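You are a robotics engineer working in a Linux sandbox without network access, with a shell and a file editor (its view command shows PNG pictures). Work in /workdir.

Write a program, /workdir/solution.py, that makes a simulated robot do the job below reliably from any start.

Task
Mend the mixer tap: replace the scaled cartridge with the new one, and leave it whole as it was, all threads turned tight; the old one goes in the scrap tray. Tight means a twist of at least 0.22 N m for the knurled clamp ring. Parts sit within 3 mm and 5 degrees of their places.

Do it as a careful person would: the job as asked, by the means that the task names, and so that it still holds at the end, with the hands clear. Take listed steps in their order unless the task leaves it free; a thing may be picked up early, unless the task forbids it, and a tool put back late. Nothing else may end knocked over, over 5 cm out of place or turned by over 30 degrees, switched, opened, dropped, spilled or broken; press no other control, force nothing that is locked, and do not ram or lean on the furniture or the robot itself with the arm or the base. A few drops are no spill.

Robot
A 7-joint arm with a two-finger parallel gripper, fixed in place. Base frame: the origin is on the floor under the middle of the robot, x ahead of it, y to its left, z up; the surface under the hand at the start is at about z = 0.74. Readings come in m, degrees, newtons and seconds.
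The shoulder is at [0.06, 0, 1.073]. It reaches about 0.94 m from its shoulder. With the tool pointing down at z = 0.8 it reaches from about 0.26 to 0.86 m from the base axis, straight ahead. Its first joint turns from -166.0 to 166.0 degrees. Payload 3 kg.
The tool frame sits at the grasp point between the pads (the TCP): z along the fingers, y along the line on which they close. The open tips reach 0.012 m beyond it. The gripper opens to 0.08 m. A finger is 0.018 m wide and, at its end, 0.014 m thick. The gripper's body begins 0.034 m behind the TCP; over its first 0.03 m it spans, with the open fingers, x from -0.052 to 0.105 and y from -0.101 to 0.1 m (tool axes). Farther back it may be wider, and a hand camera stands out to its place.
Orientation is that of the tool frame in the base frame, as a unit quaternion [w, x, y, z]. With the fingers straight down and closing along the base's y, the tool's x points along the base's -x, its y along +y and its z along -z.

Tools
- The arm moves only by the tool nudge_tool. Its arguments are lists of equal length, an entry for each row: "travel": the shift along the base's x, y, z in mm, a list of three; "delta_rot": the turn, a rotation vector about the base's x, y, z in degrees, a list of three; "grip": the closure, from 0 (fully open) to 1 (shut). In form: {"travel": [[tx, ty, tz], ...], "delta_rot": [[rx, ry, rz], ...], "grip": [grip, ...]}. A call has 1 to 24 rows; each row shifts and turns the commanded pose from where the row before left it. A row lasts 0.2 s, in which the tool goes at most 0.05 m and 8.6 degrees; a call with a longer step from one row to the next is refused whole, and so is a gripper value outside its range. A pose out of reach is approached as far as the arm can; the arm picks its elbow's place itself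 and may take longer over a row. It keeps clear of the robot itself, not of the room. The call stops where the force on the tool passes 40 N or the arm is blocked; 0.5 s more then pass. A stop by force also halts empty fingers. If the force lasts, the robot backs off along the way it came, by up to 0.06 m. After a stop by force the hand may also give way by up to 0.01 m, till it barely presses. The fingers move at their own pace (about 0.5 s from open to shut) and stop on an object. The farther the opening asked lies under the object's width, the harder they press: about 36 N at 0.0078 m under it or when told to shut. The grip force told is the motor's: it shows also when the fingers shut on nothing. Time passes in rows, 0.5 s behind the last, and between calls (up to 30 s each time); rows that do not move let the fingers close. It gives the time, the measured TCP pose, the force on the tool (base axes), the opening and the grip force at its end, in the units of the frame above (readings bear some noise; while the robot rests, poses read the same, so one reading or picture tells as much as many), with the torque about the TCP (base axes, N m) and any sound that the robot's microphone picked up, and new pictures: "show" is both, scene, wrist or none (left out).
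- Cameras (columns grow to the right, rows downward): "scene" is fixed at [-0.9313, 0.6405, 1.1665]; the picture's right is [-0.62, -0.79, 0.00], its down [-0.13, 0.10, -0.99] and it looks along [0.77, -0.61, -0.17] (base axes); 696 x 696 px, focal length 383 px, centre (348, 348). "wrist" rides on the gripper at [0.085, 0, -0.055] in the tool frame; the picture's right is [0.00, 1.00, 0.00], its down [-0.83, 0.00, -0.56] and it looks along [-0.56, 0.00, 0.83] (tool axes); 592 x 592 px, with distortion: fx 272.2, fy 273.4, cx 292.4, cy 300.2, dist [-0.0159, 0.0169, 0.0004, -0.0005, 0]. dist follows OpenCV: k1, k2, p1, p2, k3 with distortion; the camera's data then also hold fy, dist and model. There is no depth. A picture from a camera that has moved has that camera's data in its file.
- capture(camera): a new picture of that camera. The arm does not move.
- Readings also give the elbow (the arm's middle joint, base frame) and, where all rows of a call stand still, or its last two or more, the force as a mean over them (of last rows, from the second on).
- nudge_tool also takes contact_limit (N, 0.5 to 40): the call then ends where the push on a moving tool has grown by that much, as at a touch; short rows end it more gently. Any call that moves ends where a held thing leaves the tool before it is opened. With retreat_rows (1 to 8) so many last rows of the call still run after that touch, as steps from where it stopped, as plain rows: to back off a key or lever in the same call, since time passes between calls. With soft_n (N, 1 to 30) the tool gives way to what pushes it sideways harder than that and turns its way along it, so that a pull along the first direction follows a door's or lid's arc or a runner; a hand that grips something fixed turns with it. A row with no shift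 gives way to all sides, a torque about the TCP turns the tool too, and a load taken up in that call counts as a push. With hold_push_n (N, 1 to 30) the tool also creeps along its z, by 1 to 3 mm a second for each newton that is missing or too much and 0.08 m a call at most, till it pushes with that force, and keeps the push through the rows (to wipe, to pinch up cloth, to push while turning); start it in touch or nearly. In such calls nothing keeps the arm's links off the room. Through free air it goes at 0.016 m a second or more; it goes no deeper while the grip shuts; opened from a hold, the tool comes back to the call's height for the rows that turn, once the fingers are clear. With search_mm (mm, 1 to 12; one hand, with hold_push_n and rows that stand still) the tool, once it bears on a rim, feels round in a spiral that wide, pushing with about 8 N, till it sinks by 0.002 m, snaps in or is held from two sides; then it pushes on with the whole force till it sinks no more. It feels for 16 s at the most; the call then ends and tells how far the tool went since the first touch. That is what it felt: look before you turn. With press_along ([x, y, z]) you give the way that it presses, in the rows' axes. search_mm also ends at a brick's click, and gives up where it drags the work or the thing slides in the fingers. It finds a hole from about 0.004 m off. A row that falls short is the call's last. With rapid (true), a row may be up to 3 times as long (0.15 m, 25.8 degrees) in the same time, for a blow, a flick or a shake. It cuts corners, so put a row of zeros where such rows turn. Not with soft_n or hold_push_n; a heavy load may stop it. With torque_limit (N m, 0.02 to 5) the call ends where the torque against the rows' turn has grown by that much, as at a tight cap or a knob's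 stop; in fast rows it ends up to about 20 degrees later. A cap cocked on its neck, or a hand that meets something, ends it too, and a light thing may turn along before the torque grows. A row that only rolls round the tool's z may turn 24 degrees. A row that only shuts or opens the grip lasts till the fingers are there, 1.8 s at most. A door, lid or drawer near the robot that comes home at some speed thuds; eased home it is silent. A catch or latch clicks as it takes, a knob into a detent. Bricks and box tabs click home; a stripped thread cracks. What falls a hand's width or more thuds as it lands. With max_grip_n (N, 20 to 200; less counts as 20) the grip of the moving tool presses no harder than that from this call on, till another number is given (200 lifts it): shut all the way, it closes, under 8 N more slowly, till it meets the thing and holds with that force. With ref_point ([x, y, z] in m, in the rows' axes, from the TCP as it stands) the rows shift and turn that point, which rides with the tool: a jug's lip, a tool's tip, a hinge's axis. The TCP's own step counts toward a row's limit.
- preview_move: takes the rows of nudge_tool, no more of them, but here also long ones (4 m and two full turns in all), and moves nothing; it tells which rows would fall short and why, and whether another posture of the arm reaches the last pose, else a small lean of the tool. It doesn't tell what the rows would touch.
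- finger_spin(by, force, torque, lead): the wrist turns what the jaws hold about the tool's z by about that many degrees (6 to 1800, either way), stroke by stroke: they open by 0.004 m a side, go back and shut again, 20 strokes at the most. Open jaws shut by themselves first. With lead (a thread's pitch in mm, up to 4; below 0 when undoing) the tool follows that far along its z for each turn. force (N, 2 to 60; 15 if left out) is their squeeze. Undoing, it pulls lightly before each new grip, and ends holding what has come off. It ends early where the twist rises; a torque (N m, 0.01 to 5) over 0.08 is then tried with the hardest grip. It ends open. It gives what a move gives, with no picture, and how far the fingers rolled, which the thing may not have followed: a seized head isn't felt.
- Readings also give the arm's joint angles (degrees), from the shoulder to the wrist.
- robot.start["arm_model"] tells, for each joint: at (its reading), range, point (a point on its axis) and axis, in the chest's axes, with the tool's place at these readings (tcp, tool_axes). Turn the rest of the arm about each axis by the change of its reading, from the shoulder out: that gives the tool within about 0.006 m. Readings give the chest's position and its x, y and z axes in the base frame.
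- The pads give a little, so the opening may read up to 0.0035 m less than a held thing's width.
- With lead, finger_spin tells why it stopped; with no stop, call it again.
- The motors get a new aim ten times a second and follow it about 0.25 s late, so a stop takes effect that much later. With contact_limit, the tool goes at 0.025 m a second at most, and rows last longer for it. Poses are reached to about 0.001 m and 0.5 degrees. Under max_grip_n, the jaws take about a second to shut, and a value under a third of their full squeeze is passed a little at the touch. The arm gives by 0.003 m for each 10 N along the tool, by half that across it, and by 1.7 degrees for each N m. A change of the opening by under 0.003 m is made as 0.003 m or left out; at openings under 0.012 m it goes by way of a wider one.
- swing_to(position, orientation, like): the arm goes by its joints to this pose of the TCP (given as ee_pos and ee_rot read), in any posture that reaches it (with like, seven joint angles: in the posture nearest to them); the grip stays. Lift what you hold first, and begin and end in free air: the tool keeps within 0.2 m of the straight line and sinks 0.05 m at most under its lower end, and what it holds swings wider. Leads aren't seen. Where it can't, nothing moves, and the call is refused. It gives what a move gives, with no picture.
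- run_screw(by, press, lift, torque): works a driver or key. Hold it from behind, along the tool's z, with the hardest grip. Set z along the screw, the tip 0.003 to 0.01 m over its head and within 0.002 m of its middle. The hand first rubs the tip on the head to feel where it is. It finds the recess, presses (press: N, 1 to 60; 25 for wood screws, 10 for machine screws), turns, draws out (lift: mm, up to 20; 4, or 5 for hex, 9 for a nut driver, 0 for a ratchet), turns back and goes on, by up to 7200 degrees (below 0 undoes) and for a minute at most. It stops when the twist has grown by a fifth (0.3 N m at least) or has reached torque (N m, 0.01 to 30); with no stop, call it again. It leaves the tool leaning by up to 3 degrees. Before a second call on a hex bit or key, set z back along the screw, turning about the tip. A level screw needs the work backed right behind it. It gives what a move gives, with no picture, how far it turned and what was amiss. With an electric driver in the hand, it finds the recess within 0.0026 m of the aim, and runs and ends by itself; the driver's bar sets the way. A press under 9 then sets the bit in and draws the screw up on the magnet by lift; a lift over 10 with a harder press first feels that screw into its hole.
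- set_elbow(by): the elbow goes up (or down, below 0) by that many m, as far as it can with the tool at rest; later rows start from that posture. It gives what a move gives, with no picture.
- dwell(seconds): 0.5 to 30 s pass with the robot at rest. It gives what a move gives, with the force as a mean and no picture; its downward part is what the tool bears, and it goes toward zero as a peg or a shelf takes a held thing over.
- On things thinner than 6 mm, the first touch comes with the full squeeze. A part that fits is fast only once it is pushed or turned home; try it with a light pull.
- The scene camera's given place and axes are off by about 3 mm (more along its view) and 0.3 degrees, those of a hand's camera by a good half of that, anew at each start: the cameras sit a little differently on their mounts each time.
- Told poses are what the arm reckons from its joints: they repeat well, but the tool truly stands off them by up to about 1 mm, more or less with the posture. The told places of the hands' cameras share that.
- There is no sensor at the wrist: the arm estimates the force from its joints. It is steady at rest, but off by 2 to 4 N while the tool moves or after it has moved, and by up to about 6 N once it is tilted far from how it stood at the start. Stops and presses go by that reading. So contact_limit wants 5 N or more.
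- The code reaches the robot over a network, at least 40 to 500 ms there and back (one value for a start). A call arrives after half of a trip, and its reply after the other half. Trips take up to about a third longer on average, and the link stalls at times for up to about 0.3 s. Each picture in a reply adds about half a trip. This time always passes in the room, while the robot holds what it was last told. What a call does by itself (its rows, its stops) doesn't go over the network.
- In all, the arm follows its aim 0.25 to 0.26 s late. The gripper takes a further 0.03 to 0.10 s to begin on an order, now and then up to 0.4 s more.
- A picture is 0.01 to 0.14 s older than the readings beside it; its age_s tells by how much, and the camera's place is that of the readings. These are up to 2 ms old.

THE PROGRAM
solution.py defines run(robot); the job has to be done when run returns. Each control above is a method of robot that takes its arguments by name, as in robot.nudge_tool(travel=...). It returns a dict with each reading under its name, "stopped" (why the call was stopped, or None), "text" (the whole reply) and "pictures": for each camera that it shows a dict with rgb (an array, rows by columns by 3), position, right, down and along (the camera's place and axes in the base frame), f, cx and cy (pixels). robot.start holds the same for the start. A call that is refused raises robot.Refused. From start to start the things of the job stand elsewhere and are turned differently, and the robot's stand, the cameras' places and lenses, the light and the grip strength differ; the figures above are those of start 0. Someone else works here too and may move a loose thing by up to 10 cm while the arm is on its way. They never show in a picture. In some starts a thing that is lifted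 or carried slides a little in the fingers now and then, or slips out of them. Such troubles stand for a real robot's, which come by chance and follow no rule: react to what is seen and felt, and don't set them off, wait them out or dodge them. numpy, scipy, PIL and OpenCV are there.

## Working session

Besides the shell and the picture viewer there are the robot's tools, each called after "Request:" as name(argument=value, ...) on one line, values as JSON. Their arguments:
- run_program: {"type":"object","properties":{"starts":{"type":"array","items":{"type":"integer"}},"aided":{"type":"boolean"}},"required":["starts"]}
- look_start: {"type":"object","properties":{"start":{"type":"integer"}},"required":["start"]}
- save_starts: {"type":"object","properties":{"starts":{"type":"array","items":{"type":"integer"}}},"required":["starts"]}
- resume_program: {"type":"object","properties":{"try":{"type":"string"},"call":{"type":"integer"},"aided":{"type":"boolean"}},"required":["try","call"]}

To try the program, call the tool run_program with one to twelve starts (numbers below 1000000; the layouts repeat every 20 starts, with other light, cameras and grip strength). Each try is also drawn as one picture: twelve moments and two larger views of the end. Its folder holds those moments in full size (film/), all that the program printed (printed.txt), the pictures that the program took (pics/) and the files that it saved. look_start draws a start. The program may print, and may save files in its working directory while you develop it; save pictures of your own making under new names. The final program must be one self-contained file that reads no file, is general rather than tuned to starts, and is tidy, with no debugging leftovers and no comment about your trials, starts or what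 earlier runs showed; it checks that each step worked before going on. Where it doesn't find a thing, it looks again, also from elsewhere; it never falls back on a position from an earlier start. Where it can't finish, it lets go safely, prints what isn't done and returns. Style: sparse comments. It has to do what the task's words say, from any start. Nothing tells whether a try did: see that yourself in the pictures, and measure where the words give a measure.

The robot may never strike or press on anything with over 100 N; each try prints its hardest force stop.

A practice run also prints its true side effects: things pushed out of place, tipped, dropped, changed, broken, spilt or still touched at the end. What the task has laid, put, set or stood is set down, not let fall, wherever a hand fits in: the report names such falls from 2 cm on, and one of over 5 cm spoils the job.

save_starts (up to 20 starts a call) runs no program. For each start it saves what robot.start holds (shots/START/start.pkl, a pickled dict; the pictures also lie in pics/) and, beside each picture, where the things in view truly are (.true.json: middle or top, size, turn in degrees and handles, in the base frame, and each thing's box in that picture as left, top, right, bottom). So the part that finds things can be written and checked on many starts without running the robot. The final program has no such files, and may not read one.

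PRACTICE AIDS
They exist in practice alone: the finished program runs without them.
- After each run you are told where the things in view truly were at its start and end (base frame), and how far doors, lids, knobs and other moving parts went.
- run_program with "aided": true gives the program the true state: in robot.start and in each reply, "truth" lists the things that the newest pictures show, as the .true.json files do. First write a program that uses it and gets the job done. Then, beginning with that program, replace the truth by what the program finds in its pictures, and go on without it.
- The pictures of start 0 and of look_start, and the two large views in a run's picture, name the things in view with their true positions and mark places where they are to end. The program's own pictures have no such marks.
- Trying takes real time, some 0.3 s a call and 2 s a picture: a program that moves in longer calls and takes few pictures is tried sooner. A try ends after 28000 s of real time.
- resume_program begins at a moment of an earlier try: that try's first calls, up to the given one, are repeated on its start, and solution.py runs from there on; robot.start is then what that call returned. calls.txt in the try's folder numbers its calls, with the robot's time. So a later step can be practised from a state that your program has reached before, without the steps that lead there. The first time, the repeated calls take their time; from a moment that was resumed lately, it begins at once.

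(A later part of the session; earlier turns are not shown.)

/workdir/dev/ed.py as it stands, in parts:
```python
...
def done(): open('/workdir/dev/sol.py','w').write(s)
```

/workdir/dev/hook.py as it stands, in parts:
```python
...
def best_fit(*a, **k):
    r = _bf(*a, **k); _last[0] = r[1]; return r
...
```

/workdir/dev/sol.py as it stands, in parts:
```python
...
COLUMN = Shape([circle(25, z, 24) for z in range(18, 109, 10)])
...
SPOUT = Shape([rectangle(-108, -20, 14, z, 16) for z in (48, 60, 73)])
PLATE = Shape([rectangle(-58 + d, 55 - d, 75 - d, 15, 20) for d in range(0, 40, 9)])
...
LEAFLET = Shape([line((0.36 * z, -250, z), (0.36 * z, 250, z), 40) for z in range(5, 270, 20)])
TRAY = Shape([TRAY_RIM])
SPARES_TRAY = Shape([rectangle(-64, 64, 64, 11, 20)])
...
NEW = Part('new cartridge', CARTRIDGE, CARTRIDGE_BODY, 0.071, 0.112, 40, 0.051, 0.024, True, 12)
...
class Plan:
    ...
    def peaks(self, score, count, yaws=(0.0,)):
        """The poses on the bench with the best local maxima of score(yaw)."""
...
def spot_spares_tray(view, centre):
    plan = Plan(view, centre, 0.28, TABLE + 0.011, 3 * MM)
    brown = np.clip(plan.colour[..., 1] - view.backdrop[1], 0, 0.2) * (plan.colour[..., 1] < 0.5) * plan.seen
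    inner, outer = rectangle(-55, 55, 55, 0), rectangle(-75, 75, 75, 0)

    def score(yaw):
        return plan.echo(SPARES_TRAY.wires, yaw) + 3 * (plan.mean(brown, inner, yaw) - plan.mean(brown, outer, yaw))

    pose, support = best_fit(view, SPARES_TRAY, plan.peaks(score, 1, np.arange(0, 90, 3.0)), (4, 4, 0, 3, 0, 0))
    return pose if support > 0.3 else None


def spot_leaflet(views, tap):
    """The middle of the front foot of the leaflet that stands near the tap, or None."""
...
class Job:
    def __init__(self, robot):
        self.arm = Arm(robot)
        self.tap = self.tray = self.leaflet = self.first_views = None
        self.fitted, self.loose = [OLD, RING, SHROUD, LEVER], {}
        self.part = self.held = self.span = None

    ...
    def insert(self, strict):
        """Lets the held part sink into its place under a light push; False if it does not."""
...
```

```bash
cd /workdir && sed -n 900,1462p dev/sol.py
```

```text
            self.arm.cross(self.easiest(hands))
            view = self.look()
            pose = spot_part(view, part, last, 0.14)
            if pose is None:
                self.retrieve(part)
            else:
                self.loose[part] = pose
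                if apart(pose, last) < 0.015:
                    return view
        raise Failure(f'the {part.name} could not be located')

    def measure_tap(self, view):
        for reach in (3, 9):
            seeds = around(self.tap, reach, reach, 0, reach)
            pose, support = best_fit(view, STAND, seeds, (reach, reach, 0, 2, 0, 0), (reach + 1, 3, 2, 2))
            if support > 0.55:
                self.tap = pose
                return
        raise Failure('the tap is not where it was')

    def measure_held(self, view):
        part = self.part
        if abs(self.arm.width - self.span) > 0.006:
            raise Lost
        near = around(view.hand, 3, 0, 3, 6 * part.keyed)
        far = [hand for slid in around(view.hand, 7, 0, 7, 14 * part.keyed, 12) for hand in around(slid, 3, 0, 3, 0, 4)]
        for hands, least in ((near, 0.62), (near + far, 0.4)):
            seeds = [compose(hand, self.held) for hand in hands]
            pose, support = best_fit(view, part.shape, seeds, (2, 2, 2, 4 * part.keyed, 1, 1))
            if support > least:
                self.held = compose(inverse(view.hand), pose)
                return

    def seat(self, part):
        return compose(self.tap, offset(z=part.seat))

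    def on_tap(self, part):
        """How far the part on the tap is off its seat, or None if it is not there."""
        view = self.look()
        self.measure_tap(view)
        seats = around(self.seat(part), yaw=4.5 * (part is LEVER))
        seeds = [seat + offset(z=rise * MM) for seat in seats for rise in (0, 2, 4, 7, 11)]
        pose, support = best_fit(view, part.shape.above(part.sunk), seeds, (0.5, 0.5, 2, 3 * part.keyed, 0.4, 0.4))
        if support > 0.45 and looks_like(view, part, pose):
            return compose(inverse(self.seat(part)), pose)
        return None

    def inspect(self, part):
        self.arm.straighten()
        self.arm.cross(self.seat(part) + offset(z=part.grip + 0.045))
        return self.on_tap(part)

    # ------------------------------------------------------------ choosing places

    def obstacles(self, without=None):
        things = [(PLATE, self.tap), (SPOUT, self.tap), (COLUMN, self.tap), (TRAY, self.tray), (LEAFLET, self.leaflet)]
        parts = {**self.loose, **{part: self.seat(part) for part in self.fitted}}
        things += [(part.shape, pose) for part, pose in parts.items() if part is not without]
        return np.vstack([shape.points(pose) for shape, pose in things if pose is not None])

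    def awkwardness(self, hand):
        """The cost of a pose near the arm's limits or turned far round."""
        roll, reach = bearing(hand) - Arm.unwound(hand)[3], apart(place(hand, 0.21 * Z), SHOULDER)
        cramped = min(0.44, apart(hand, SHOULDER)) - reach
        return (max(ROLL_LOW - roll, roll - ROLL_HIGH, 0) / 4 + 200 * max(reach - 0.76, cramped, 0)
                + abs(wrap(hand[3] - self.tap[3])) / 400)

    def strain(self, hand, obstacles):
        """The cost of a pose of the open hand, crowding included."""
        return 400 * max(0.025 - clearance(hand, obstacles), 0) + self.awkwardness(hand)

    def easiest(self, hands):
        return min(hands, key=partial(self.strain, obstacles=self.obstacles()))

    def free_spots(self, view, part, hands, yaws):
        """Places on the bench, each after the cost of putting the part there with these hands over it."""
        footprint = np.vstack([FOOTPRINT, *[HANDLE * [1.1, k, 0] for k in (0.7, 1.4, 2.1, 2.8) if part is LEVER]])
        points = self.obstacles(part)
        for x, y, yaw in itertools.product((-0.21, -0.19, -0.16), np.arange(-0.25, 0.26, 0.025), yaws):
            spot = compose(self.tap, offset(x, y, yaw=yaw))
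            crowding = sum(max(0.13 - apart(spot, at), 0) for other, at in self.loose.items() if other is not part)
            strain = sum(self.strain(compose(spot, hand), points) for hand in hands)
            yield 30 * clutter(view, spot, footprint) + strain + 40 * crowding + 4 * abs(apart(spot, self.tap) - 0.23), spot

    def free_spot(self, part):
        spots = self.free_spots(self.look_from(-0.17, 0), part, [offset(z=part.grip)], (0, -60, 60))
        return min(spots, key=lambda entry: entry[0])[1]

    def way_to(self, goal):
        """The poses by which the held part gets to the goal, no higher than the things on the way ask for."""
        goal, points = Arm.unwound(goal), self.obstacles(self.part)
        way = Arm.between(self.arm.pose, goal, 0.02)
        for hand in way:
            own = self.part.shape.points(compose(hand, self.held))
            below = points[cKDTree(own[:, :2]).query(points[:, :2])[0] < 0.025]
            hand[2] += max(below[:, 2].max(initial=TABLE + 0.012) + 0.02 - own[:, 2].min(), 0)
            while min(clearance(hand, points, self.span), ground_clearance(hand, self.span)) < 0.018:
                hand[2] += 0.005
        heights = np.minimum(np.maximum.accumulate(way[:, 2]), np.maximum.accumulate(way[::-1, 2])[::-1])
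        rows = np.arange(len(way))
        way[:, 2] = (heights - 0.025 * abs(rows - rows[:, None])).max(1)
        return [*way, goal]

    def reachable(self, options, way, tried=()):
        """Of options (cost, hand, ...), the cheapest that the arm can reach by way(hand) and that is unlike
        the tried hands, or None."""
        tried = list(tried)
        for option in sorted(options, key=lambda entry: entry[0]):
            hand = option[1]
            if len(tried) < 60 and not any(apart(hand, other) < 0.04 and alike(hand, other, 12) for other in tried):
                if self.arm.reaches(way(hand)):
                    return option[1:]
                tried.append(hand)
        return None

    def way_in(self, hand):
        return [*self.arm.route(compose(hand, offset(z=0.04))), Arm.unwound(hand)]

    def grasp_fallen(self, part, pose, tried):
        """The grasp that has room and lets the part be turned farthest upright, and the width it closes on."""
        crowned = apart(pose, self.tap) < 0.035 and pose[2] > TABLE + 0.08
        points, own, options = self.obstacles(part), part.shape.points(pose), []
        for hand, width in grasps(part.body, pose):
            opening = opening_for(width)
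            if ground_clearance(hand, opening) < 0.0015 or clearance(hand, own, opening, width / 2 + 0.004) < 0.001:
                continue
            room = room_for(hand, points, opening, width / 2)
            if room > 0.001:
                held = compose(inverse(hand), pose)
                cost = (best_release(part, held, width)[1] + 25000 * max(0.005 - room, 0) + 500 * max(0.02 - room, 0)
                        + 10 * self.awkwardness(hand) - 300 * middle_of(part, held)[2]
                        + lean_of(hand) * (1 if crowned else 0.1))
                options.append((cost, hand, width))
        return self.reachable(options, self.way_in, tried)

    def drag_for(self, part, pose, tried):
        """Where the shut fingers bear on a hemmed-in part to drag it into the open, and their travel."""
        points, own, middle, options = self.obstacles(part), part.shape.points(pose), middle_of(part, pose), []
        foot, top = own[:, 2].min(), own[np.linalg.norm(own - middle, axis=1) < 0.03, 2].max()
        low, tall = (cKDTree(points[points[:, 2] > min(foot + rise, TABLE + 0.1), :2]) for rise in (0.004, 0.03))
        for way, shift in itertools.product(turn(np.arange(0, 360, 20)[:, None]).apply(X), (0, 0.009, 0.016)):
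            track = (middle + np.outer((0, 0.025, 0.05), way))[:, :2]
            low_gaps, tall_gaps = low.query(track)[0], tall.query(track)[0]
            if low_gaps.min() < min(low_gaps[0] - 0.003, 0.026):
                continue
            crowding = max(0.1 - tall_gaps[-1], 0) + max(0.05 - low_gaps[-1], 0) + shift
            for hand in touches(np.r_[(middle + shift * way)[:2], top - 0.006]):
                if clearance(hand, points, 0) > 0.002 and ground_clearance(hand, 0) > 0.004:
                    room = min(room_for(step, points, 0) for step in (hand, hand + offset(*(0.05 * way))))
                    cost = 1000 * crowding + 3000 * max(0.01 - room, 0) + 10 * self.awkwardness(hand)
                    options += [(cost + lean_of(hand) / 10, hand, 0.05 * way)] * bool(room > 0.002)
        return self.reachable(options, self.way_in, tried)

    def grasp_for(self, view, part):
        pose, points = self.loose[part], self.obstacles(part)

        def cost(hand):
            tips = clutter(view, upright(hand, pose[2], hand[3]), FINGERTIPS) * (part.shape is not CARTRIDGE)
            return self.strain(hand, points) + 10 * tips + part.keyed * abs(wrap(hand[3] - pose[3])) / 100

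        yaws = range(-40, 41, 10) if part.keyed else range(0, 360, 10)
        return min((compose(pose, offset(z=part.grip, yaw=yaw)) for yaw in yaws), key=cost)

    def over_tray(self):
        """The pose that stands the old cartridge in the tray, leaning no more than the reach asks for."""
        spot = compose(upright(self.tray, TABLE + 0.004, bearing(self.tray)), offset(-0.022))
        for pitch in (0, 10, 15, 20, 25, 35):
            hand = compose(compose(spot, offset(pitch=-pitch)), offset(z=OLD.grip))
            beyond = hand + np.r_[turn(hand[3]).apply(0.015 * X), 0, 0, 0]
            if self.arm.reaches(self.arm.route(beyond)):
                return hand
        raise Failure('the scrap tray is out of reach')

    def scrapped(self):
        self.check_tray()
        x, y, z = local(self.tray, middle_of(OLD, self.loose[OLD]))
        return abs(x) < 0.055 and abs(y) < 0.065 and z < 0.042

    # ------------------------------------------------------------ handling

    def shut_on(self, width):
        self.arm.set_grip(1.0)
        self.span = width
        if abs(self.arm.width - width) > 0.004:
            raise Lost

    def carry(self, part, held):
        self.part, self.held = part, held
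        self.arm.lift(np.clip(CARRY - self.arm.pose[2], 0.005, 0.035))
        self.look()

    def let_go(self, grip=0.0):
        self.part = None
        self.arm.set_grip(grip)

    def sits_well(self):
        slip = place(self.held, self.part.grip * Z)
        return lean_of(self.held) < 6 and abs(slip[0]) < 0.007 and abs(slip[2]) < 0.007

    def hand_for(self, pose):
        return compose(pose, inverse(self.held))

    def pick(self, part):
        arm = self.arm
        for _ in range(6):
            hand = self.grasp_for(self.locate(part), part)
            arm.cross(hand + offset(z=0.045))
            pose = refit(self.look(), part, self.loose[part])
            if pose is None:
                continue
            pose[2] = max(pose[2], self.tap[2])
            if not part.keyed:
                pose[3] = hand[3]
            self.loose[part] = pose
            hand = upright(pose, pose[2] + part.grip, hand[3])
            arm.go(hand + offset(z=0.035))
            arm.go(hand, 0.005, contact_limit=12)
            seen = refit(self.look(), part, pose)
            if arm.pose[2] - hand[2] < 0.003 and seen is not None and apart(seen, hand) < 0.004:
                self.shut_on(part.width)
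                held = compose(inverse(arm.pose), seen)
                return self.carry(part, held * [1, 0, 1, 1, 1, 1])
        raise Failure(f'the {part.name} could not be picked up')

    def set_down(self, hand, floor):
        """Lowers the hand till the held part stands on the floor, and leaves it there."""
        def lowered(gap):
            lowest = self.part.shape.points(compose(hand, self.held))[:, 2].min()
            return hand + offset(z=floor + gap - lowest)

        self.arm.follow(self.way_to(lowered(0.035)))
        self.look()
        self.arm.go(lowered(0.002), 0.005, contact_limit=12)
        self.arm.press(4, 8)
        left = compose(self.arm.pose, self.held)
        self.let_go(0.4 if self.part.shape is CARTRIDGE else 0.0)
        self.arm.lift(0.05)
        self.arm.grip = 0.0
        return left

    def park(self, spot):
        part = self.part
        self.loose[part] = left = self.set_down(self.hand_for(spot), spot[2])
        pose = spot_part(self.look(), part, left, 0.06)
        if pose is None:
            self.locate(part)
        else:
            self.loose[part] = pose

    def measure_fallen(self):
        view = self.arm.look()
        if abs(self.arm.width - self.span) > 0.006:
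            raise Lost
        seeds = [compose(hand, self.held) for hand in around(view.hand, 4, 0, 4, 0, 10)]
        seen, support = best_fit(view, self.part.body.core, seeds, (2, 2, 2, 0, 3, 3), (6, 4, 3, 2))
        if support > 0.45:
            self.held = compose(inverse(view.hand), seen)

    def take_fallen(self, part, hand, width):
        arm, near = self.arm, compose(hand, offset(z=0.04))
        arm.cross(near)
        arm.go(hand, 0.004, contact_limit=10)
        if np.linalg.norm(arm.pose[:3] - hand[:3]) > 0.004:
            raise Lost
        self.shut_on(width)
        self.part, self.held = part, compose(inverse(arm.pose), self.loose[part])
        arm.go(near, 0.006)
        self.measure_fallen()

    def lay_down(self, bench):
        """Lowers the held part to a free spot near by, turned towards upright."""
        arm, part, points = self.arm, self.part, self.obstacles(self.part)
        release = best_release(part, self.held, self.span)[0]
        lying = lean_of(compose(release, self.held)) > 60
        next_hand = release * [1, 1, 1, 1, -1, -1] if lying else offset(z=part.grip)
        options = []
        for cost, spot in self.free_spots(bench, part, [release, next_hand], range(0, 360, 20)):
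            hand = Arm.unwound(compose(spot, release))
            if room_for(hand, points, opening_for(self.span)) > 0.012:
                options.append((cost + 10 * apart(hand, arm.pose) + abs(hand[3] - arm.pose[3]) / 150, hand))
        choice = self.reachable(options, self.way_to)
        if choice is None:
            raise Failure(f'there is no place to put the {part.name}')
        target = compose(choice[0], self.held)
        arm.follow(self.way_to(choice[0] + offset(z=0.02)))
        self.measure_fallen()
        hand = self.hand_for(target)
        hand[2] += max(0.0015 - ground_clearance(hand, self.span), 0)
        arm.go(hand + offset(z=0.014), 0.005)
        arm.go(hand + offset(z=-0.002), 0.002, contact_limit=6)

    def back_off(self):
        self.arm.go(compose(self.arm.pose, offset(z=0.04)), 0.005)
        self.arm.rise()
        self.arm.grip = 0.0

    def turn_over(self, part, tried):
        """Moves a fallen part one step nearer to standing; False if no grasp has room."""
        arm, bench = self.arm, self.look_from(-0.17, 0)
        choice = self.grasp_fallen(part, self.loose[part], tried)
        if choice is None:
            return False
        hand, width = choice
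        tried.append(hand)
        arm.grip = ajar = 1 - opening_for(width) / OPENING
        with suppress(Lost):
            self.take_fallen(part, hand, width)
            self.lay_down(bench)
            self.loose[part] = compose(arm.pose, self.held)
            tried.clear()
        self.let_go(ajar)
        self.back_off()
        return True

    def drag_free(self, part, tried):
        """Drags a fallen part gently towards open bench; False if the hand cannot get at it."""
        arm, choice = self.arm, self.drag_for(part, self.loose[part], tried)
        if choice is None:
            return False
        hand, travel = choice
        tried[:] = [hand]
        arm.set_grip(1.0)
        arm.cross(compose(hand, offset(z=0.04)))
        arm.go(hand + offset(z=0.012), 0.004, contact_limit=8)
        if not arm.go(hand + offset(z=-0.018), 0.002, contact_limit=6):
            arm.press(5, 4)
            arm.go(arm.pose + offset(*travel), 0.003, hold_push_n=5, press_along=[0, 0, -1])
            self.loose[part] = self.loose[part] + offset(*(0.6 * travel))
        arm.lift(0.01)
        self.back_off()
        return True

    def retrieve(self, part):
        """Finds a part that has fallen and stands it where it can be picked up; False if it is left in the scrap."""
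        tried = []
        for _ in range(20):
            self.loose[part] = pose = self.find_fallen(part)
            standing, points = upright(pose, pose[2], pose[3]), self.obstacles(part)
            yaws = range(-40, 41, 10) if part is LEVER else range(0, 360, 10)
            strain = min(self.strain(compose(standing, offset(z=part.grip, yaw=yaw)), points) for yaw in yaws)
            if lean_of(pose) < 6 and pose[2] < TABLE + 0.007 and strain < 3:
                self.loose[part] = standing
                return True
            if not (len(tried) < 3 and self.turn_over(part, tried) or self.drag_free(part, tried)):
                break
        if part is OLD and self.scrapped():
            return False
        raise Failure(f'the {part.name} could not be stood up again')

    def scrap(self):
        """Stands the held old cartridge in the scrap tray."""
        for _ in range(4):
            hand, last = self.over_tray(), self.tray
            self.arm.cross(hand + offset(z=CARRY - hand[2]))
            self.check_tray()
            if apart(self.tray, last) < 0.01:
                break
        self.loose[OLD] = self.set_down(hand, TABLE + 0.004)

    # ------------------------------------------------------------ work on the tap

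    def grasp_on_tap(self, part, off):
        hand = self.seat(part) + offset(z=off[2] + part.grip)
        self.arm.go(hand, 0.005, contact_limit=15) or self.arm.go(hand, 0.005, contact_limit=20)
        if self.arm.pose[2] - hand[2] > 0.004:
            raise Lost
        self.shut_on(part.width)

    def regrip_ring(self, roll):
        """Takes a fresh, centred hold on the ring at that roll of the wrist; gives its height over its seat."""
        arm = self.arm
        self.let_go(0.25)
        arm.twist(arm.roll - roll, step=22)
        off = self.on_tap(RING)
        if off is None:
            raise Lost
        arm.go(upright(self.tap, self.seat(RING)[2] + off[2] + RING.grip, arm.pose[3]), 0.005)
        self.shut_on(RING.width)
        return off[2]

    def comes_off(self):
        arm, before = self.arm, self.arm.pose[2]
        arm.lift(0.005, 0.002)
        free = arm.pose[2] - before > 0.0035
        if not free:
            arm.lift(-0.005)
        return free

    def unscrew(self):
        arm = self.arm
        for stroke in range(9):
            rise = self.regrip_ring(ROLL_HIGH)
            if stroke == 0 and rise > 0.003 and self.comes_off():
                return
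            arm.twist(arm.roll - ROLL_LOW, THREAD_LEAD, torque_limit=0.35 if rise > 0.003 else 2)
            if rise > 0.002 and self.comes_off():
                return
        raise Failure('the clamp ring does not come off')

    def is_tight(self, idle):
        """Turns on slowly and feels the twist over its idle reading: the pads slip on a tight ring."""
        twists = []
        for _ in range(8):
            self.arm.twist(-5)
            twists.append(self.arm.reply['torque'][2] - idle)
        return np.mean(sorted(twists)[-3:]) > 0.38 and np.mean(twists) > 0.2

    def screw_down(self):
        arm, idle = self.arm, []
        for _ in range(12):
            rise = self.regrip_ring(ROLL_LOW)
            idle.append(arm.reply['torque'][2])
            stroke = arm.roll - (ROLL_HIGH - 40)
            if rise > 0.0038:
                arm.twist(stroke, hold_push_n=5)
                idle.append(arm.reply['torque'][2])
            elif arm.twist(stroke, THREAD_LEAD, torque_limit=0.3) and rise > 0.0005:
                idle.append(arm.reply['torque'][2])
            elif rise < 0.0018 and self.is_tight(np.median(idle)):
                return True
        return False

    def take_off(self, part, off):
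        if part is RING:
            self.arm.go(self.seat(part) + offset(z=off[2] + part.grip), 0.005, contact_limit=15)
            self.unscrew()
        else:
            self.grasp_on_tap(part, off)
        self.arm.lift(0.02, 0.005)
        self.carry(part, offset(z=-part.grip))

    def align(self, strict):
        """Brings the held part just over its place; False if strict and it has slid too far in the fingers."""
        arm, part = self.arm, self.part
        goal = self.hand_for(self.tap + offset(z=part.poised))
        arm.follow(self.way_to(goal + offset(z=0.02)))
        for gap in (0.012, 0, 0, 0, 0, None):
            self.measure_tap(self.look())
            if strict and not self.sits_well():
                return False
            goal = self.hand_for(self.tap + offset(z=part.poised))
            miss = compose(arm.pose, self.held) - self.tap - offset(z=part.poised)
            if gap is None or math.hypot(*miss[:2]) < 0.35 * MM and abs(miss[2]) < 2 * MM and abs(wrap(miss[3])) < 1:
                return True
            # Coming from above each time keeps the joints' friction the same.
            arm.go(goal + offset(z=0.008 + gap), 0.01)
            arm.lift(-0.008, 0.004)

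    def insert(self, strict):
        """Lets the held part sink into its place under a light push; False if it does not."""
        arm, part = self.arm, self.part

        def sunk():
            return compose(arm.pose, self.held)[2] - self.seat(part)[2] < (0.0062 if part is RING else 0.005)

        for _ in range(3):
            if not self.align(strict):
                return False
            arm.press(7, 24 if part is NEW else 14, soft_n=5)
            if not sunk():
                arm.press(10, 4, search_mm=3)
            if sunk():
                self.part = None
                return True
        return False

    def push_home(self, part, force):
        self.arm.press(force, 16, soft_n=5)
        self.arm.press(2, 10, soft_n=3)

    def is_home(self, part):
        self.let_go()
        self.arm.lift(0.035)
        self.arm.go(self.seat(part) + offset(z=part.grip + 0.045))
        off = self.on_tap(part)
        return off is not None and off[2] < 0.001 and abs(off[3]) < 4

    # ------------------------------------------------------------ steps

    def prepare(self):
        self.find_tap()
        self.calibrate()
        self.find_tray()
        self.find_spare()
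        self.first_views = self.overview()
        self.leaflet = spot_leaflet(self.first_views, self.tap)

    def remove(self, part):
        self.fitted.remove(part)
        for _ in range(7):
            try:
                spot = None if part is OLD else self.free_spot(part)
                off = self.inspect(part)
                if off is not None:
                    self.take_off(part, off)
                elif self.retrieve(part) and part is OLD:
                    self.pick(part)
                else:
                    return
                if part is not OLD:
                    return self.park(spot)
                self.scrap()
                if self.scrapped():
                    return
            except Lost:
                self.let_go()
        raise Failure(f'the {part.name} could not be removed')

    def install(self, part):
        off = None
        for attempt in range(9):
            try:
                self.arm.snapped = False
                placed = off is not None and part not in self.loose and abs(off[3]) < 4
                if placed:
                    self.grasp_on_tap(part, off)
                else:
                    self.pick(part) if off is None else self.take_off(part, off)
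                    off = None
                    if not self.insert(strict=attempt < 4):
                        self.park(self.loose[part] if part in self.loose else self.free_spot(part))
                        continue
                self.loose.pop(part, None)
                if part is RING:
                    fast = self.screw_down()
                else:
                    self.push_home(part, min(part.push + 4 * placed, 30))
                    fast = self.arm.snapped or part is NEW or placed
                if self.is_home(part) and fast:
                    self.fitted.append(part)
                    return
            except Lost:
                self.let_go()
            off = self.inspect(part)
            if off is None:
                self.retrieve(part)
        raise Failure(f'the {part.name} could not be fitted')

    def withdraw(self):
        """Puts down what is held, if it can, and takes the hand clear."""
        if self.part is not None:
            with suppress(Failure, Lost):
                self.set_down(self.free_spot(self.part), TABLE)
        self.let_go()
        self.arm.lift(max(TABLE + 0.3 - self.arm.pose[2], 0.01))


def run(robot):
    job = Job(robot)
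    steps = [('find the tap, the scrap tray and the new cartridge', job.prepare)]
    steps += [(f'remove the {part.name}', partial(job.remove, part)) for part in (LEVER, SHROUD, RING, OLD)]
    steps += [(f'fit the {part.name}', partial(job.install, part)) for part in (NEW, RING, SHROUD, LEVER)]
    try:
        while steps:
            steps[0][1]()
            steps.pop(0)
        print('The tap is mended.')
    except (Failure, robot.Refused) as trouble:
        print(f'Stopped: {trouble}. Not done: {"; ".join(name for name, _ in steps)}.')
    try:
        job.withdraw()
    except (Lost, robot.Refused) as trouble:
        print(f'The hand could not be taken clear: {trouble}')
```

```bash
cd /workdir && cat dev/h6.py && cat dev/h1.py | head -60 && cat dev/hook.py 2>/dev/null | head -120; cat dev/build.sh dev/build4.sh; ls dev
```

```text
from f0 import *
import sol,glob,os
bf=sol.best_fit; last=[0,0]
def bf2(*a,**k):
    r=bf(*a,**k); last[:]=r; return r
sol.best_fit=bf2; ims=[]
for r in sorted(glob.glob('/workdir/runs/02[456]_*')):
    r=os.path.basename(r); L=load(r); i=[k for k,e in enumerate(L) if 'overview' in e['tag'] or 'prepare' in e['tag'] and 'look_from' in e['tag'] and 'search' not in e['tag']]
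    e=L[i[0]]; t=[x['T']['spare parts tray'] for x in L if 'spare parts tray' in x['T']][0]
    v=mk(e,e['mount']); sol.spot_spares_tray(v,e['loose']['new cartridge']); p=last[0]
    print(r,e['tag'],'sup %.2f'%last[1],np.round((p[:2]-t['centre'][:2])*1000),round((p[3]-t['yaw']+45)%90-45),np.round(local(e['tap'],np.array(t['centre']))*1000))
    if len(ims)<12 and r.startswith('025'): ims.append(draw(v,[(SPARES_TRAY,p)],60))
save(ims,'/tmp/a.png',4)
from f0 import *
import sol
def job_at(L,n,fitted):
    e=L[n-1]; j=Job.__new__(Job)
    class A:
        def reaches(s,*a): return True
        pose=hand_of(e['o'])
        def route(s,g): return [g]
    j.arm=A(); j.tap=e['tap']; j.tray=e['tray']; j.loose={PARTS[k]:v for k,v in e['loose'].items()}; j.leaflet=None; j.fitted=fitted; return j
def resurvey(run,n,part,c,fitted):
    L=load(run); j=job_at(L,n,fitted); centre=place(j.tap,np.array(c)*MM); views=[mk(e,e['mount']) for e in L[n-4:n]]
    for v in views:
        for solid in (COLUMN,SPOUT):
            p=solid.points(j.tap); v.cover(p[p[:,2]>centre[2]+0.02])
    height = 0.127 if SHROUD in fitted else 0.118 if RING in fitted else 0.108
    t0=time.time(); q,s=spot_fallen(views,part,centre,place(j.tap,height*Z))
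    print(run,part.name,q is not None and (np.round(local(j.tap,middle_of(part,q))*1000),round(lean_of(q))),'sup %.2f'%s,'%.0fs'%(time.time()-t0))
    return j,q,views
if __name__=='__main__':
    j,q,v=resurvey('025_start24',44,OLD,[-5,-60,15],[]); g=j.grasp_fallen(OLD,q,[]); print(g and (g[0],lean_of(g[0])))
    j,q,v=resurvey('025_start22',58,RING,[0,0,125],[OLD]); g=j.grasp_fallen(RING,q,[]); print(g and (compose(inverse(j.tap),g[0])*[1e3,1e3,1e3,1,1,1],g[1],room_for(g[0],j.obstacles(RING),opening_for(g[1]),g[1]/2)))
    save([draw(x,[(RING.body.core,q)],40) for x in v],'/tmp/a.png')
    resurvey('025_start31',26,LEVER,[0,0,125],[OLD,RING,SHROUD]); resurvey('025_start31',38,LEVER,[-15,-10,15],[OLD,RING,SHROUD])


# ================================================================ DEV HOOK
import pickle as _pk, sys as _sys, traceback as _tb
_LOG = []; _depth = [0]; _job = [None]; _last = [0]
def _f(v):
    if isinstance(v, Part): return v.name
    if isinstance(v, np.ndarray) and v.shape == (6,): return '[%.1f %.1f %.1f y%.1f %.1f %.1f]' % (*(v[:3] * 1000), *v[3:])
    if isinstance(v, (float, np.floating)): return '%.4f' % v
    if isinstance(v, View): return 'view'
    if isinstance(v, tuple): return '(' + ' '.join(map(_f, v)) + ')'
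    if isinstance(v, list): return 'list%d' % len(v)
    if callable(v) or isinstance(v, Shape): return '.'
    return str(v)
_NAME = {'lever': 'mixer lever', 'shroud': 'mixer shroud', 'clamp ring': 'knurled clamp ring', 'old cartridge': 'scaled cartridge', 'new cartridge': 'new cartridge'}
def _truth(part):
    j = _job[0]
    for t in j.arm.reply.get('truth', []):
        if t['name'] == _NAME[part.name]: return 'TRUE %s tilt %s' % (np.round(local(j.tap, np.array(t['centre'])) * 1000).astype(int), t['tilt'])
    return ''
def _p(*a): print('%6.1f' % _job[0].arm.reply['time'], ' ' * _depth[0] + ' '.join(map(str, a)))
_bf = best_fit
def best_fit(*a, **k):
    r = _bf(*a, **k); _last[0] = r[1]; return r
_look0 = Arm.look
def _look(self):
    v = _look0(self); j = _job[0]; fr = _sys._getframe(1); names = []
    while fr and len(names) < 12:
        if fr.f_code.co_name not in ('w', 'look', '<lambda>'): names.append(fr.f_code.co_name)
        fr = fr.f_back
    o = self.reply
    _LOG.append(dict(tag='/'.join(names[:3]), o={k: x for k, x in o.items() if k not in ('pictures', 'truth', 'text')}, cam={k: x for k, x in o['pictures']['wrist'].items() if k != 'rgb'},
                     truth=o.get('truth', []), mount=self.mount, tap=j.tap, held=j.held, part=j.part and j.part.name, loose={p.name: q for p, q in j.loose.items()}, tray=j.tray))
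    _pk.dump(_LOG, open('log.pkl', 'wb')); return v
Arm.look = _look
_note0 = Arm.note
def _note(self, reply):
    _note0(self, reply)
    if _job[0] and (reply['stopped'] or reply.get('heard') or 'out of reach' in reply['text']): _p('!', str(reply['stopped'])[:70], reply.get('heard'), 'OUT OF REACH' * ('out of reach' in reply['text']), _f(self.pose), reply['wrist_force'])
Arm.note = _note
def _wrap(cls, name, pre=False, extra=lambda s: ''):
    f = getattr(cls, name) if cls else globals()[name]
    def w(*a, **k):
        args = ' '.join(_f(x) for x in a[1:]) + ''.join(' %s=%s' % (n, x) for n, x in k.items() if n != 'press_along')
        if pre: _p(name, args)
        _depth[0] += pre
        try: r = f(*a, **k)
        except Exception as e:
            _depth[0] -= pre; _p(name, 'raised', repr(e), 'w', _job[0].arm.width); raise
        _depth[0] -= pre
        if not pre or r is not None or extra(a[0]): _p(name, '' if pre else args, '->', _f(r), extra(a[0]))
        return r
    if cls: setattr(cls, name, w)
    else: globals()[name] = w
_sup = lambda s: 'sup %.2f #%d' % (_last[0], len(_LOG))
for _n in ('remove', 'install', 'pick', 'park', 'scrap', 'take_off', 'insert', 'screw_down', 'find_tap', 'withdraw', 'retrieve', 'turn_over', 'drag_free'): _wrap(Job, _n, True)
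for _n in ('spot_tap', 'spot_leaflet', 'spot_part', 'spot_tray', 'refit'): _wrap(None, _n, False, _sup)
for _n in ('grasp_fallen', 'drag_for', 'free_spot', 'grasp_for', 'over_tray', 'set_down', 'is_home', 'scrapped', 'comes_off'): _wrap(Job, _n)
_wrap(Job, 'on_tap', False, lambda s: _sup(s) + ' tap ' + _f(s.tap))
_wrap(Job, 'calibrate', False, lambda s: _f(s.tap) + ' mount ' + _f(s.arm.mount))
_wrap(Job, 'measure_held', False, lambda s: _f(s.held) + _sup(s) + ' w %.4f' % s.arm.width)
_wrap(Job, 'align', False, lambda s: 'miss ' + _f(compose(inverse(s.tap + offset(z=s.part.poised)), compose(s.arm.pose, s.held))))
_wrap(Job, 'shut_on', False, lambda s: 'w %.4f gf %.1f' % (s.arm.width, s.arm.reply['grasp_force']) + (' ' + _J(s)) * (lean_of(s.arm.pose) > 5))
_wrap(Arm, 'press', False, lambda s: 'F %s ' % s.reply['wrist_force'] + (_f(compose(inverse(_job[0].tap), compose(s.pose, _job[0].held)))))
_survey0 = Job.survey
def _survey(self, part, centre):
    q, s = _survey0(self, part, centre)
    _p('survey', part.name, 'at', np.round(local(self.tap, centre) * 1000).astype(int), '->', q is not None and '%s lean %.0f' % (np.round(local(self.tap, middle_of(part, q)) * 1000).astype(int), lean_of(q)), 'sup %.2f #%d' % (s, len(_LOG)), _truth(part))
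    return q, s
Job.survey = _survey
_J = lambda s: 'J %s hand %s lean %.0f F %s' % (s.arm.reply['joint angles'], _f(s.arm.pose), lean_of(s.arm.pose), s.arm.reply['wrist_force'])
_wrap(Job, 'take_fallen', False, lambda s: 'held ' + _f(s.held) + ' #%d' % len(_LOG))
_wrap(Job, 'measure_fallen', False, lambda s: _f(s.held) + _sup(s) + ' lean %.0f ' % lean_of(compose(s.arm.pose, s.held)) + _truth(s.part))
_wrap(Job, 'lay_down', False, lambda s: _J(s) + ' part lean %.0f low %.1f' % (lean_of(compose(s.arm.pose, s.held)), 1000 * (s.part.shape.points(compose(s.arm.pose, s.held))[:, 2].min() - TABLE)))
_straighten0 = Arm.straighten
def _straighten(self):
    j = self.reply['joint angles']; _straighten0(self)
    if j != self.reply['joint angles']: _p('straightened', j, '->', self.reply['joint angles'], self.reply['text'][:100] * bool(self.reply['stopped']))
Arm.straighten = _straighten
_follow0 = Arm.follow
def _follow(self, way):
    if _job[0].part: _p('follow', ' '.join('%.0f' % (1000 * (h[2] - TABLE)) for h in way), 'far %.0f turn %.0f' % (1000 * apart(way[0], way[-1]), way[-1][3] - way[0][3]))
    return _follow0(self, way)
Arm.follow = _follow
_tw = []
_twist0 = Arm.twist
def _twist(self, by, *a, **k):
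    y = self.pose[3]; r = _twist0(self, by, *a, **k)
    if by == -5: _tw.append(self.reply['torque'][2])
    elif self.grip == 1: _p('twist %.0f of %.0f' % (self.pose[3] - y, by), 'F', self.reply['wrist_force'], 'T', self.reply['torque'][2])
    return r
Arm.twist = _twist
_wrap(Job, 'is_tight', False, lambda s: str(_tw[-8:]))
_init0 = Job.__init__
def _init(self, robot):
    _init0(self, robot); _job[0] = self
Job.__init__ = _init
_run0 = run
def run(robot):
    try: _run0(robot)
    except Exception: _tb.print_exc(file=_sys.stdout)
    print('END t=%.0f pics=%d' % (_job[0].arm.reply['time'], len(_LOG)))
    print(' ' * 3000)
cd /workdir; cat dev/sol.py dev/hook.py > solution.py; python3 -c "import solution"
cd /workdir; cat dev/sol.py dev/hook.py dev/x4.py | sed "s/^_P, _SALT = .*/_P, _SALT = $1, $2/" > solution.py; python3 -c "import solution"
aided.py
base.py
brief.sh
build.sh
build3.sh
build4.sh
d1.py
d2.py
d3.py
d4.py
d5.py
d6.py
d7.py
e1.py
e10.py
e2.py
e3.py
e4.py
e5.py
e6.py
e7.py
e8.py
e9.py
ed.py
f0.py
f1.py
f2.py
f3.py
f4.py
f5.py
f6.py
f7.py
f8.py
g1.py
g2.py
g3.py
g4.py
g5.py
g6.py
g7.py
g8.py
h1.py
h2.py
h3.py
h4.py
h5.py
h6.py
hook.py
lay.py
logs.py
mkres.py
mont.py
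mount.pkl
mount2.pkl
off.py
pick.py
rec.sh
sol.py
sol_v1.py
sol_v2a.py
sol_v2b.py
sol_v3a.py
sol_v3b.py
t1.py
t2.py
t3.py
t4.py
t5.py
t6.py
t7.py
t8.py
t9.py
vis.py
x1.py
x2.py
x3.py
x4.py
```

```bash
cd /workdir && cat > /tmp/e.py <<'EOF'
import sys; sys.path.insert(0,'dev'); from ed import *
rep("self.tap = self.tray = self.leaflet = self.first_views = None", "self.tap = self.tray = self.spares = self.leaflet = self.first_views = None")
rep("""    pose, support = best_fit(view, SPARES_TRAY, plan.peaks(score, 1, np.arange(0, 90, 3.0)), (4, 4, 0, 3, 0, 0))
    return pose if support > 0.3 else None""", """    pose, support = best_fit(view, SPARES_TRAY, plan.peaks(score, 1, np.arange(0, 90, 3.0)), (4, 4, 0, 3, 0, 0))
    return pose if support > 0.5 else None""")
rep("""        things = [(PLATE, self.tap), (SPOUT, self.tap), (COLUMN, self.tap), (TRAY, self.tray), (LEAFLET, self.leaflet)]
""", """        things = [(PLATE, self.tap), (SPOUT, self.tap), (COLUMN, self.tap), (TRAY, self.tray),
                  (SPARES_TRAY, self.spares), (LEAFLET, self.leaflet)]
""")
rep("""        self.leaflet = spot_leaflet(self.first_views, self.tap)
""", """        self.spares = spot_spares_tray(self.first_views[0], self.loose[NEW])
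        self.leaflet = spot_leaflet(self.first_views, self.tap)
""")
done()
EOF
python3 /tmp/e.py; sed -i 's/j.leaflet=None;/j.leaflet=None; j.spares=None;/' dev/h1.py; sed -i "s/for _n in ('spot_tap', 'spot_leaflet'/for _n in ('spot_tap', 'spot_spares_tray', 'spot_leaflet'/" dev/hook.py; cat dev/x4.py; cat dev/mkres.py; cat dev/rec.sh dev/brief.sh; ls runs | tail -30
```

```text
# drops parts on purpose, somewhere along their real way
_P, _SALT = 0.5, 0
_rng = [None]; _seen = set(); _count = [None]; _fitting = set()
_carry0 = Job.carry
def _carry(self, part, held):
    if _rng[0] is None: _rng[0] = np.random.default_rng(_SALT + int(abs(self.arm.robot.start['ee_pos'][1]) * 1e5))
    rng = _rng[0]; key = part.name, part.name in _fitting
    _count[0] = None
    if key not in _seen and rng.random() < _P:
        _count[0] = float(rng.uniform(0.12, 0.42) if key[1] else rng.uniform(0.0, 0.3))
    _seen.add(key)
    return _carry0(self, part, held)
Job.carry = _carry
_rows0 = Arm.rows
def _rows(self, travel, turns, **options):
    j = _job[0]
    if j and j.part is not None and _count[0] is not None and not options:
        d = np.cumsum(np.linalg.norm(np.array(travel), axis=1))
        if d[-1] > _count[0]:
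            k = int(np.argmax(d > _count[0])); n = min(k + 3, len(d), 24); _count[0] = None; k = min(k, n - 1)
            self.grip = 0.0
            self.note(self.robot.nudge_tool(travel=(np.array(travel[:n]) / MM).tolist(), delta_rot=np.array(turns[:n]).tolist(), grip=[1.0] * k + [0.0] * (n - k)))
            _p('DROP', j.part.name, np.round(local(j.tap, self.pose[:3]) * 1000)); raise Lost
        _count[0] -= d[-1]
    return _rows0(self, travel, turns, **options)
Arm.rows = _rows
_install0 = Job.install
def _install(self, part):
    _fitting.add(part.name); return _install0(self, part)
Job.install = _install
_retrieve0 = Job.retrieve
def _retrieve(self, part):
    _count[0] = None; return _retrieve0(self, part)
Job.retrieve = _retrieve
"""usage: mkres.py RUN N FITTED BODYFILE  -> solution.py that restores the job from log entry N"""
import sys,pickle,numpy as np
run,n,fitted,body=sys.argv[1:5]
e=pickle.load(open(f'/workdir/runs/{run}/log.pkl','rb'))[int(n)-1]
K={'lever':'LEVER','shroud':'SHROUD','clamp ring':'RING','old cartridge':'OLD','new cartridge':'NEW'}
A=lambda v:'np.array(%r)'%np.array(v).tolist()
s=open('/workdir/dev/sol.py').read()+open('/workdir/dev/hook.py').read()
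s+=f'''
def _run0(robot):
    j=Job(robot); j.arm.mount={A(e['mount'])}; j.tap={A(e['tap'])}; j.tray={A(e['tray'])}; j.fitted=[{fitted}]
    j.loose={{{', '.join(K[k]+': '+A(v) for k,v in e['loose'].items())}}}
    j.first_views=j.overview(); j.leaflet=spot_leaflet(j.first_views,j.tap)
'''+''.join('    '+l for l in open(body))
open('/workdir/solution.py','w').write(s)
for r in "$@"; do echo "== $r"; grep -h "!\|raised\|is_tight\|is_home.*False\|-> None sup\|Stopped\|mended\|END\|Trace\|Error\|search_mm\|insert  -> False\|DROP\|straightened\|drag_for\|survey\|comes_off\|fallen\|lay_down\|shut_on.* J " /workdir/runs/$r/printed.txt | grep -v "None pop\|spot_tap\|None \(snap\|click\)" | cut -c1-230; done
for r in "$@"; do echo "== $r"; grep -h "!\|raised\|is_tight\|is_home.*False\|-> None sup\|Stopped\|mended\|END\|Trace\|Error\|search_mm\|insert  -> False" /workdir/runs/$r/printed.txt | grep -v "None pop\|spot_tap" | cut -c1-170; done
024_start32
024_start33
024_start34
024_start35
025_start20
025_start21
025_start22
025_start24
025_start25
025_start26
025_start27
025_start29
025_start3
025_start30
025_start31
025_start35
026_start0
026_start1
026_start12
026_start22
026_start23
026_start24
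026_start28
026_start31
026_start33
026_start34
026_start5
026_start9
027_start22
028_start22
```

```bash
cd /workdir && sh dev/build4.sh 0.6 777
```

```text
(no output)
```

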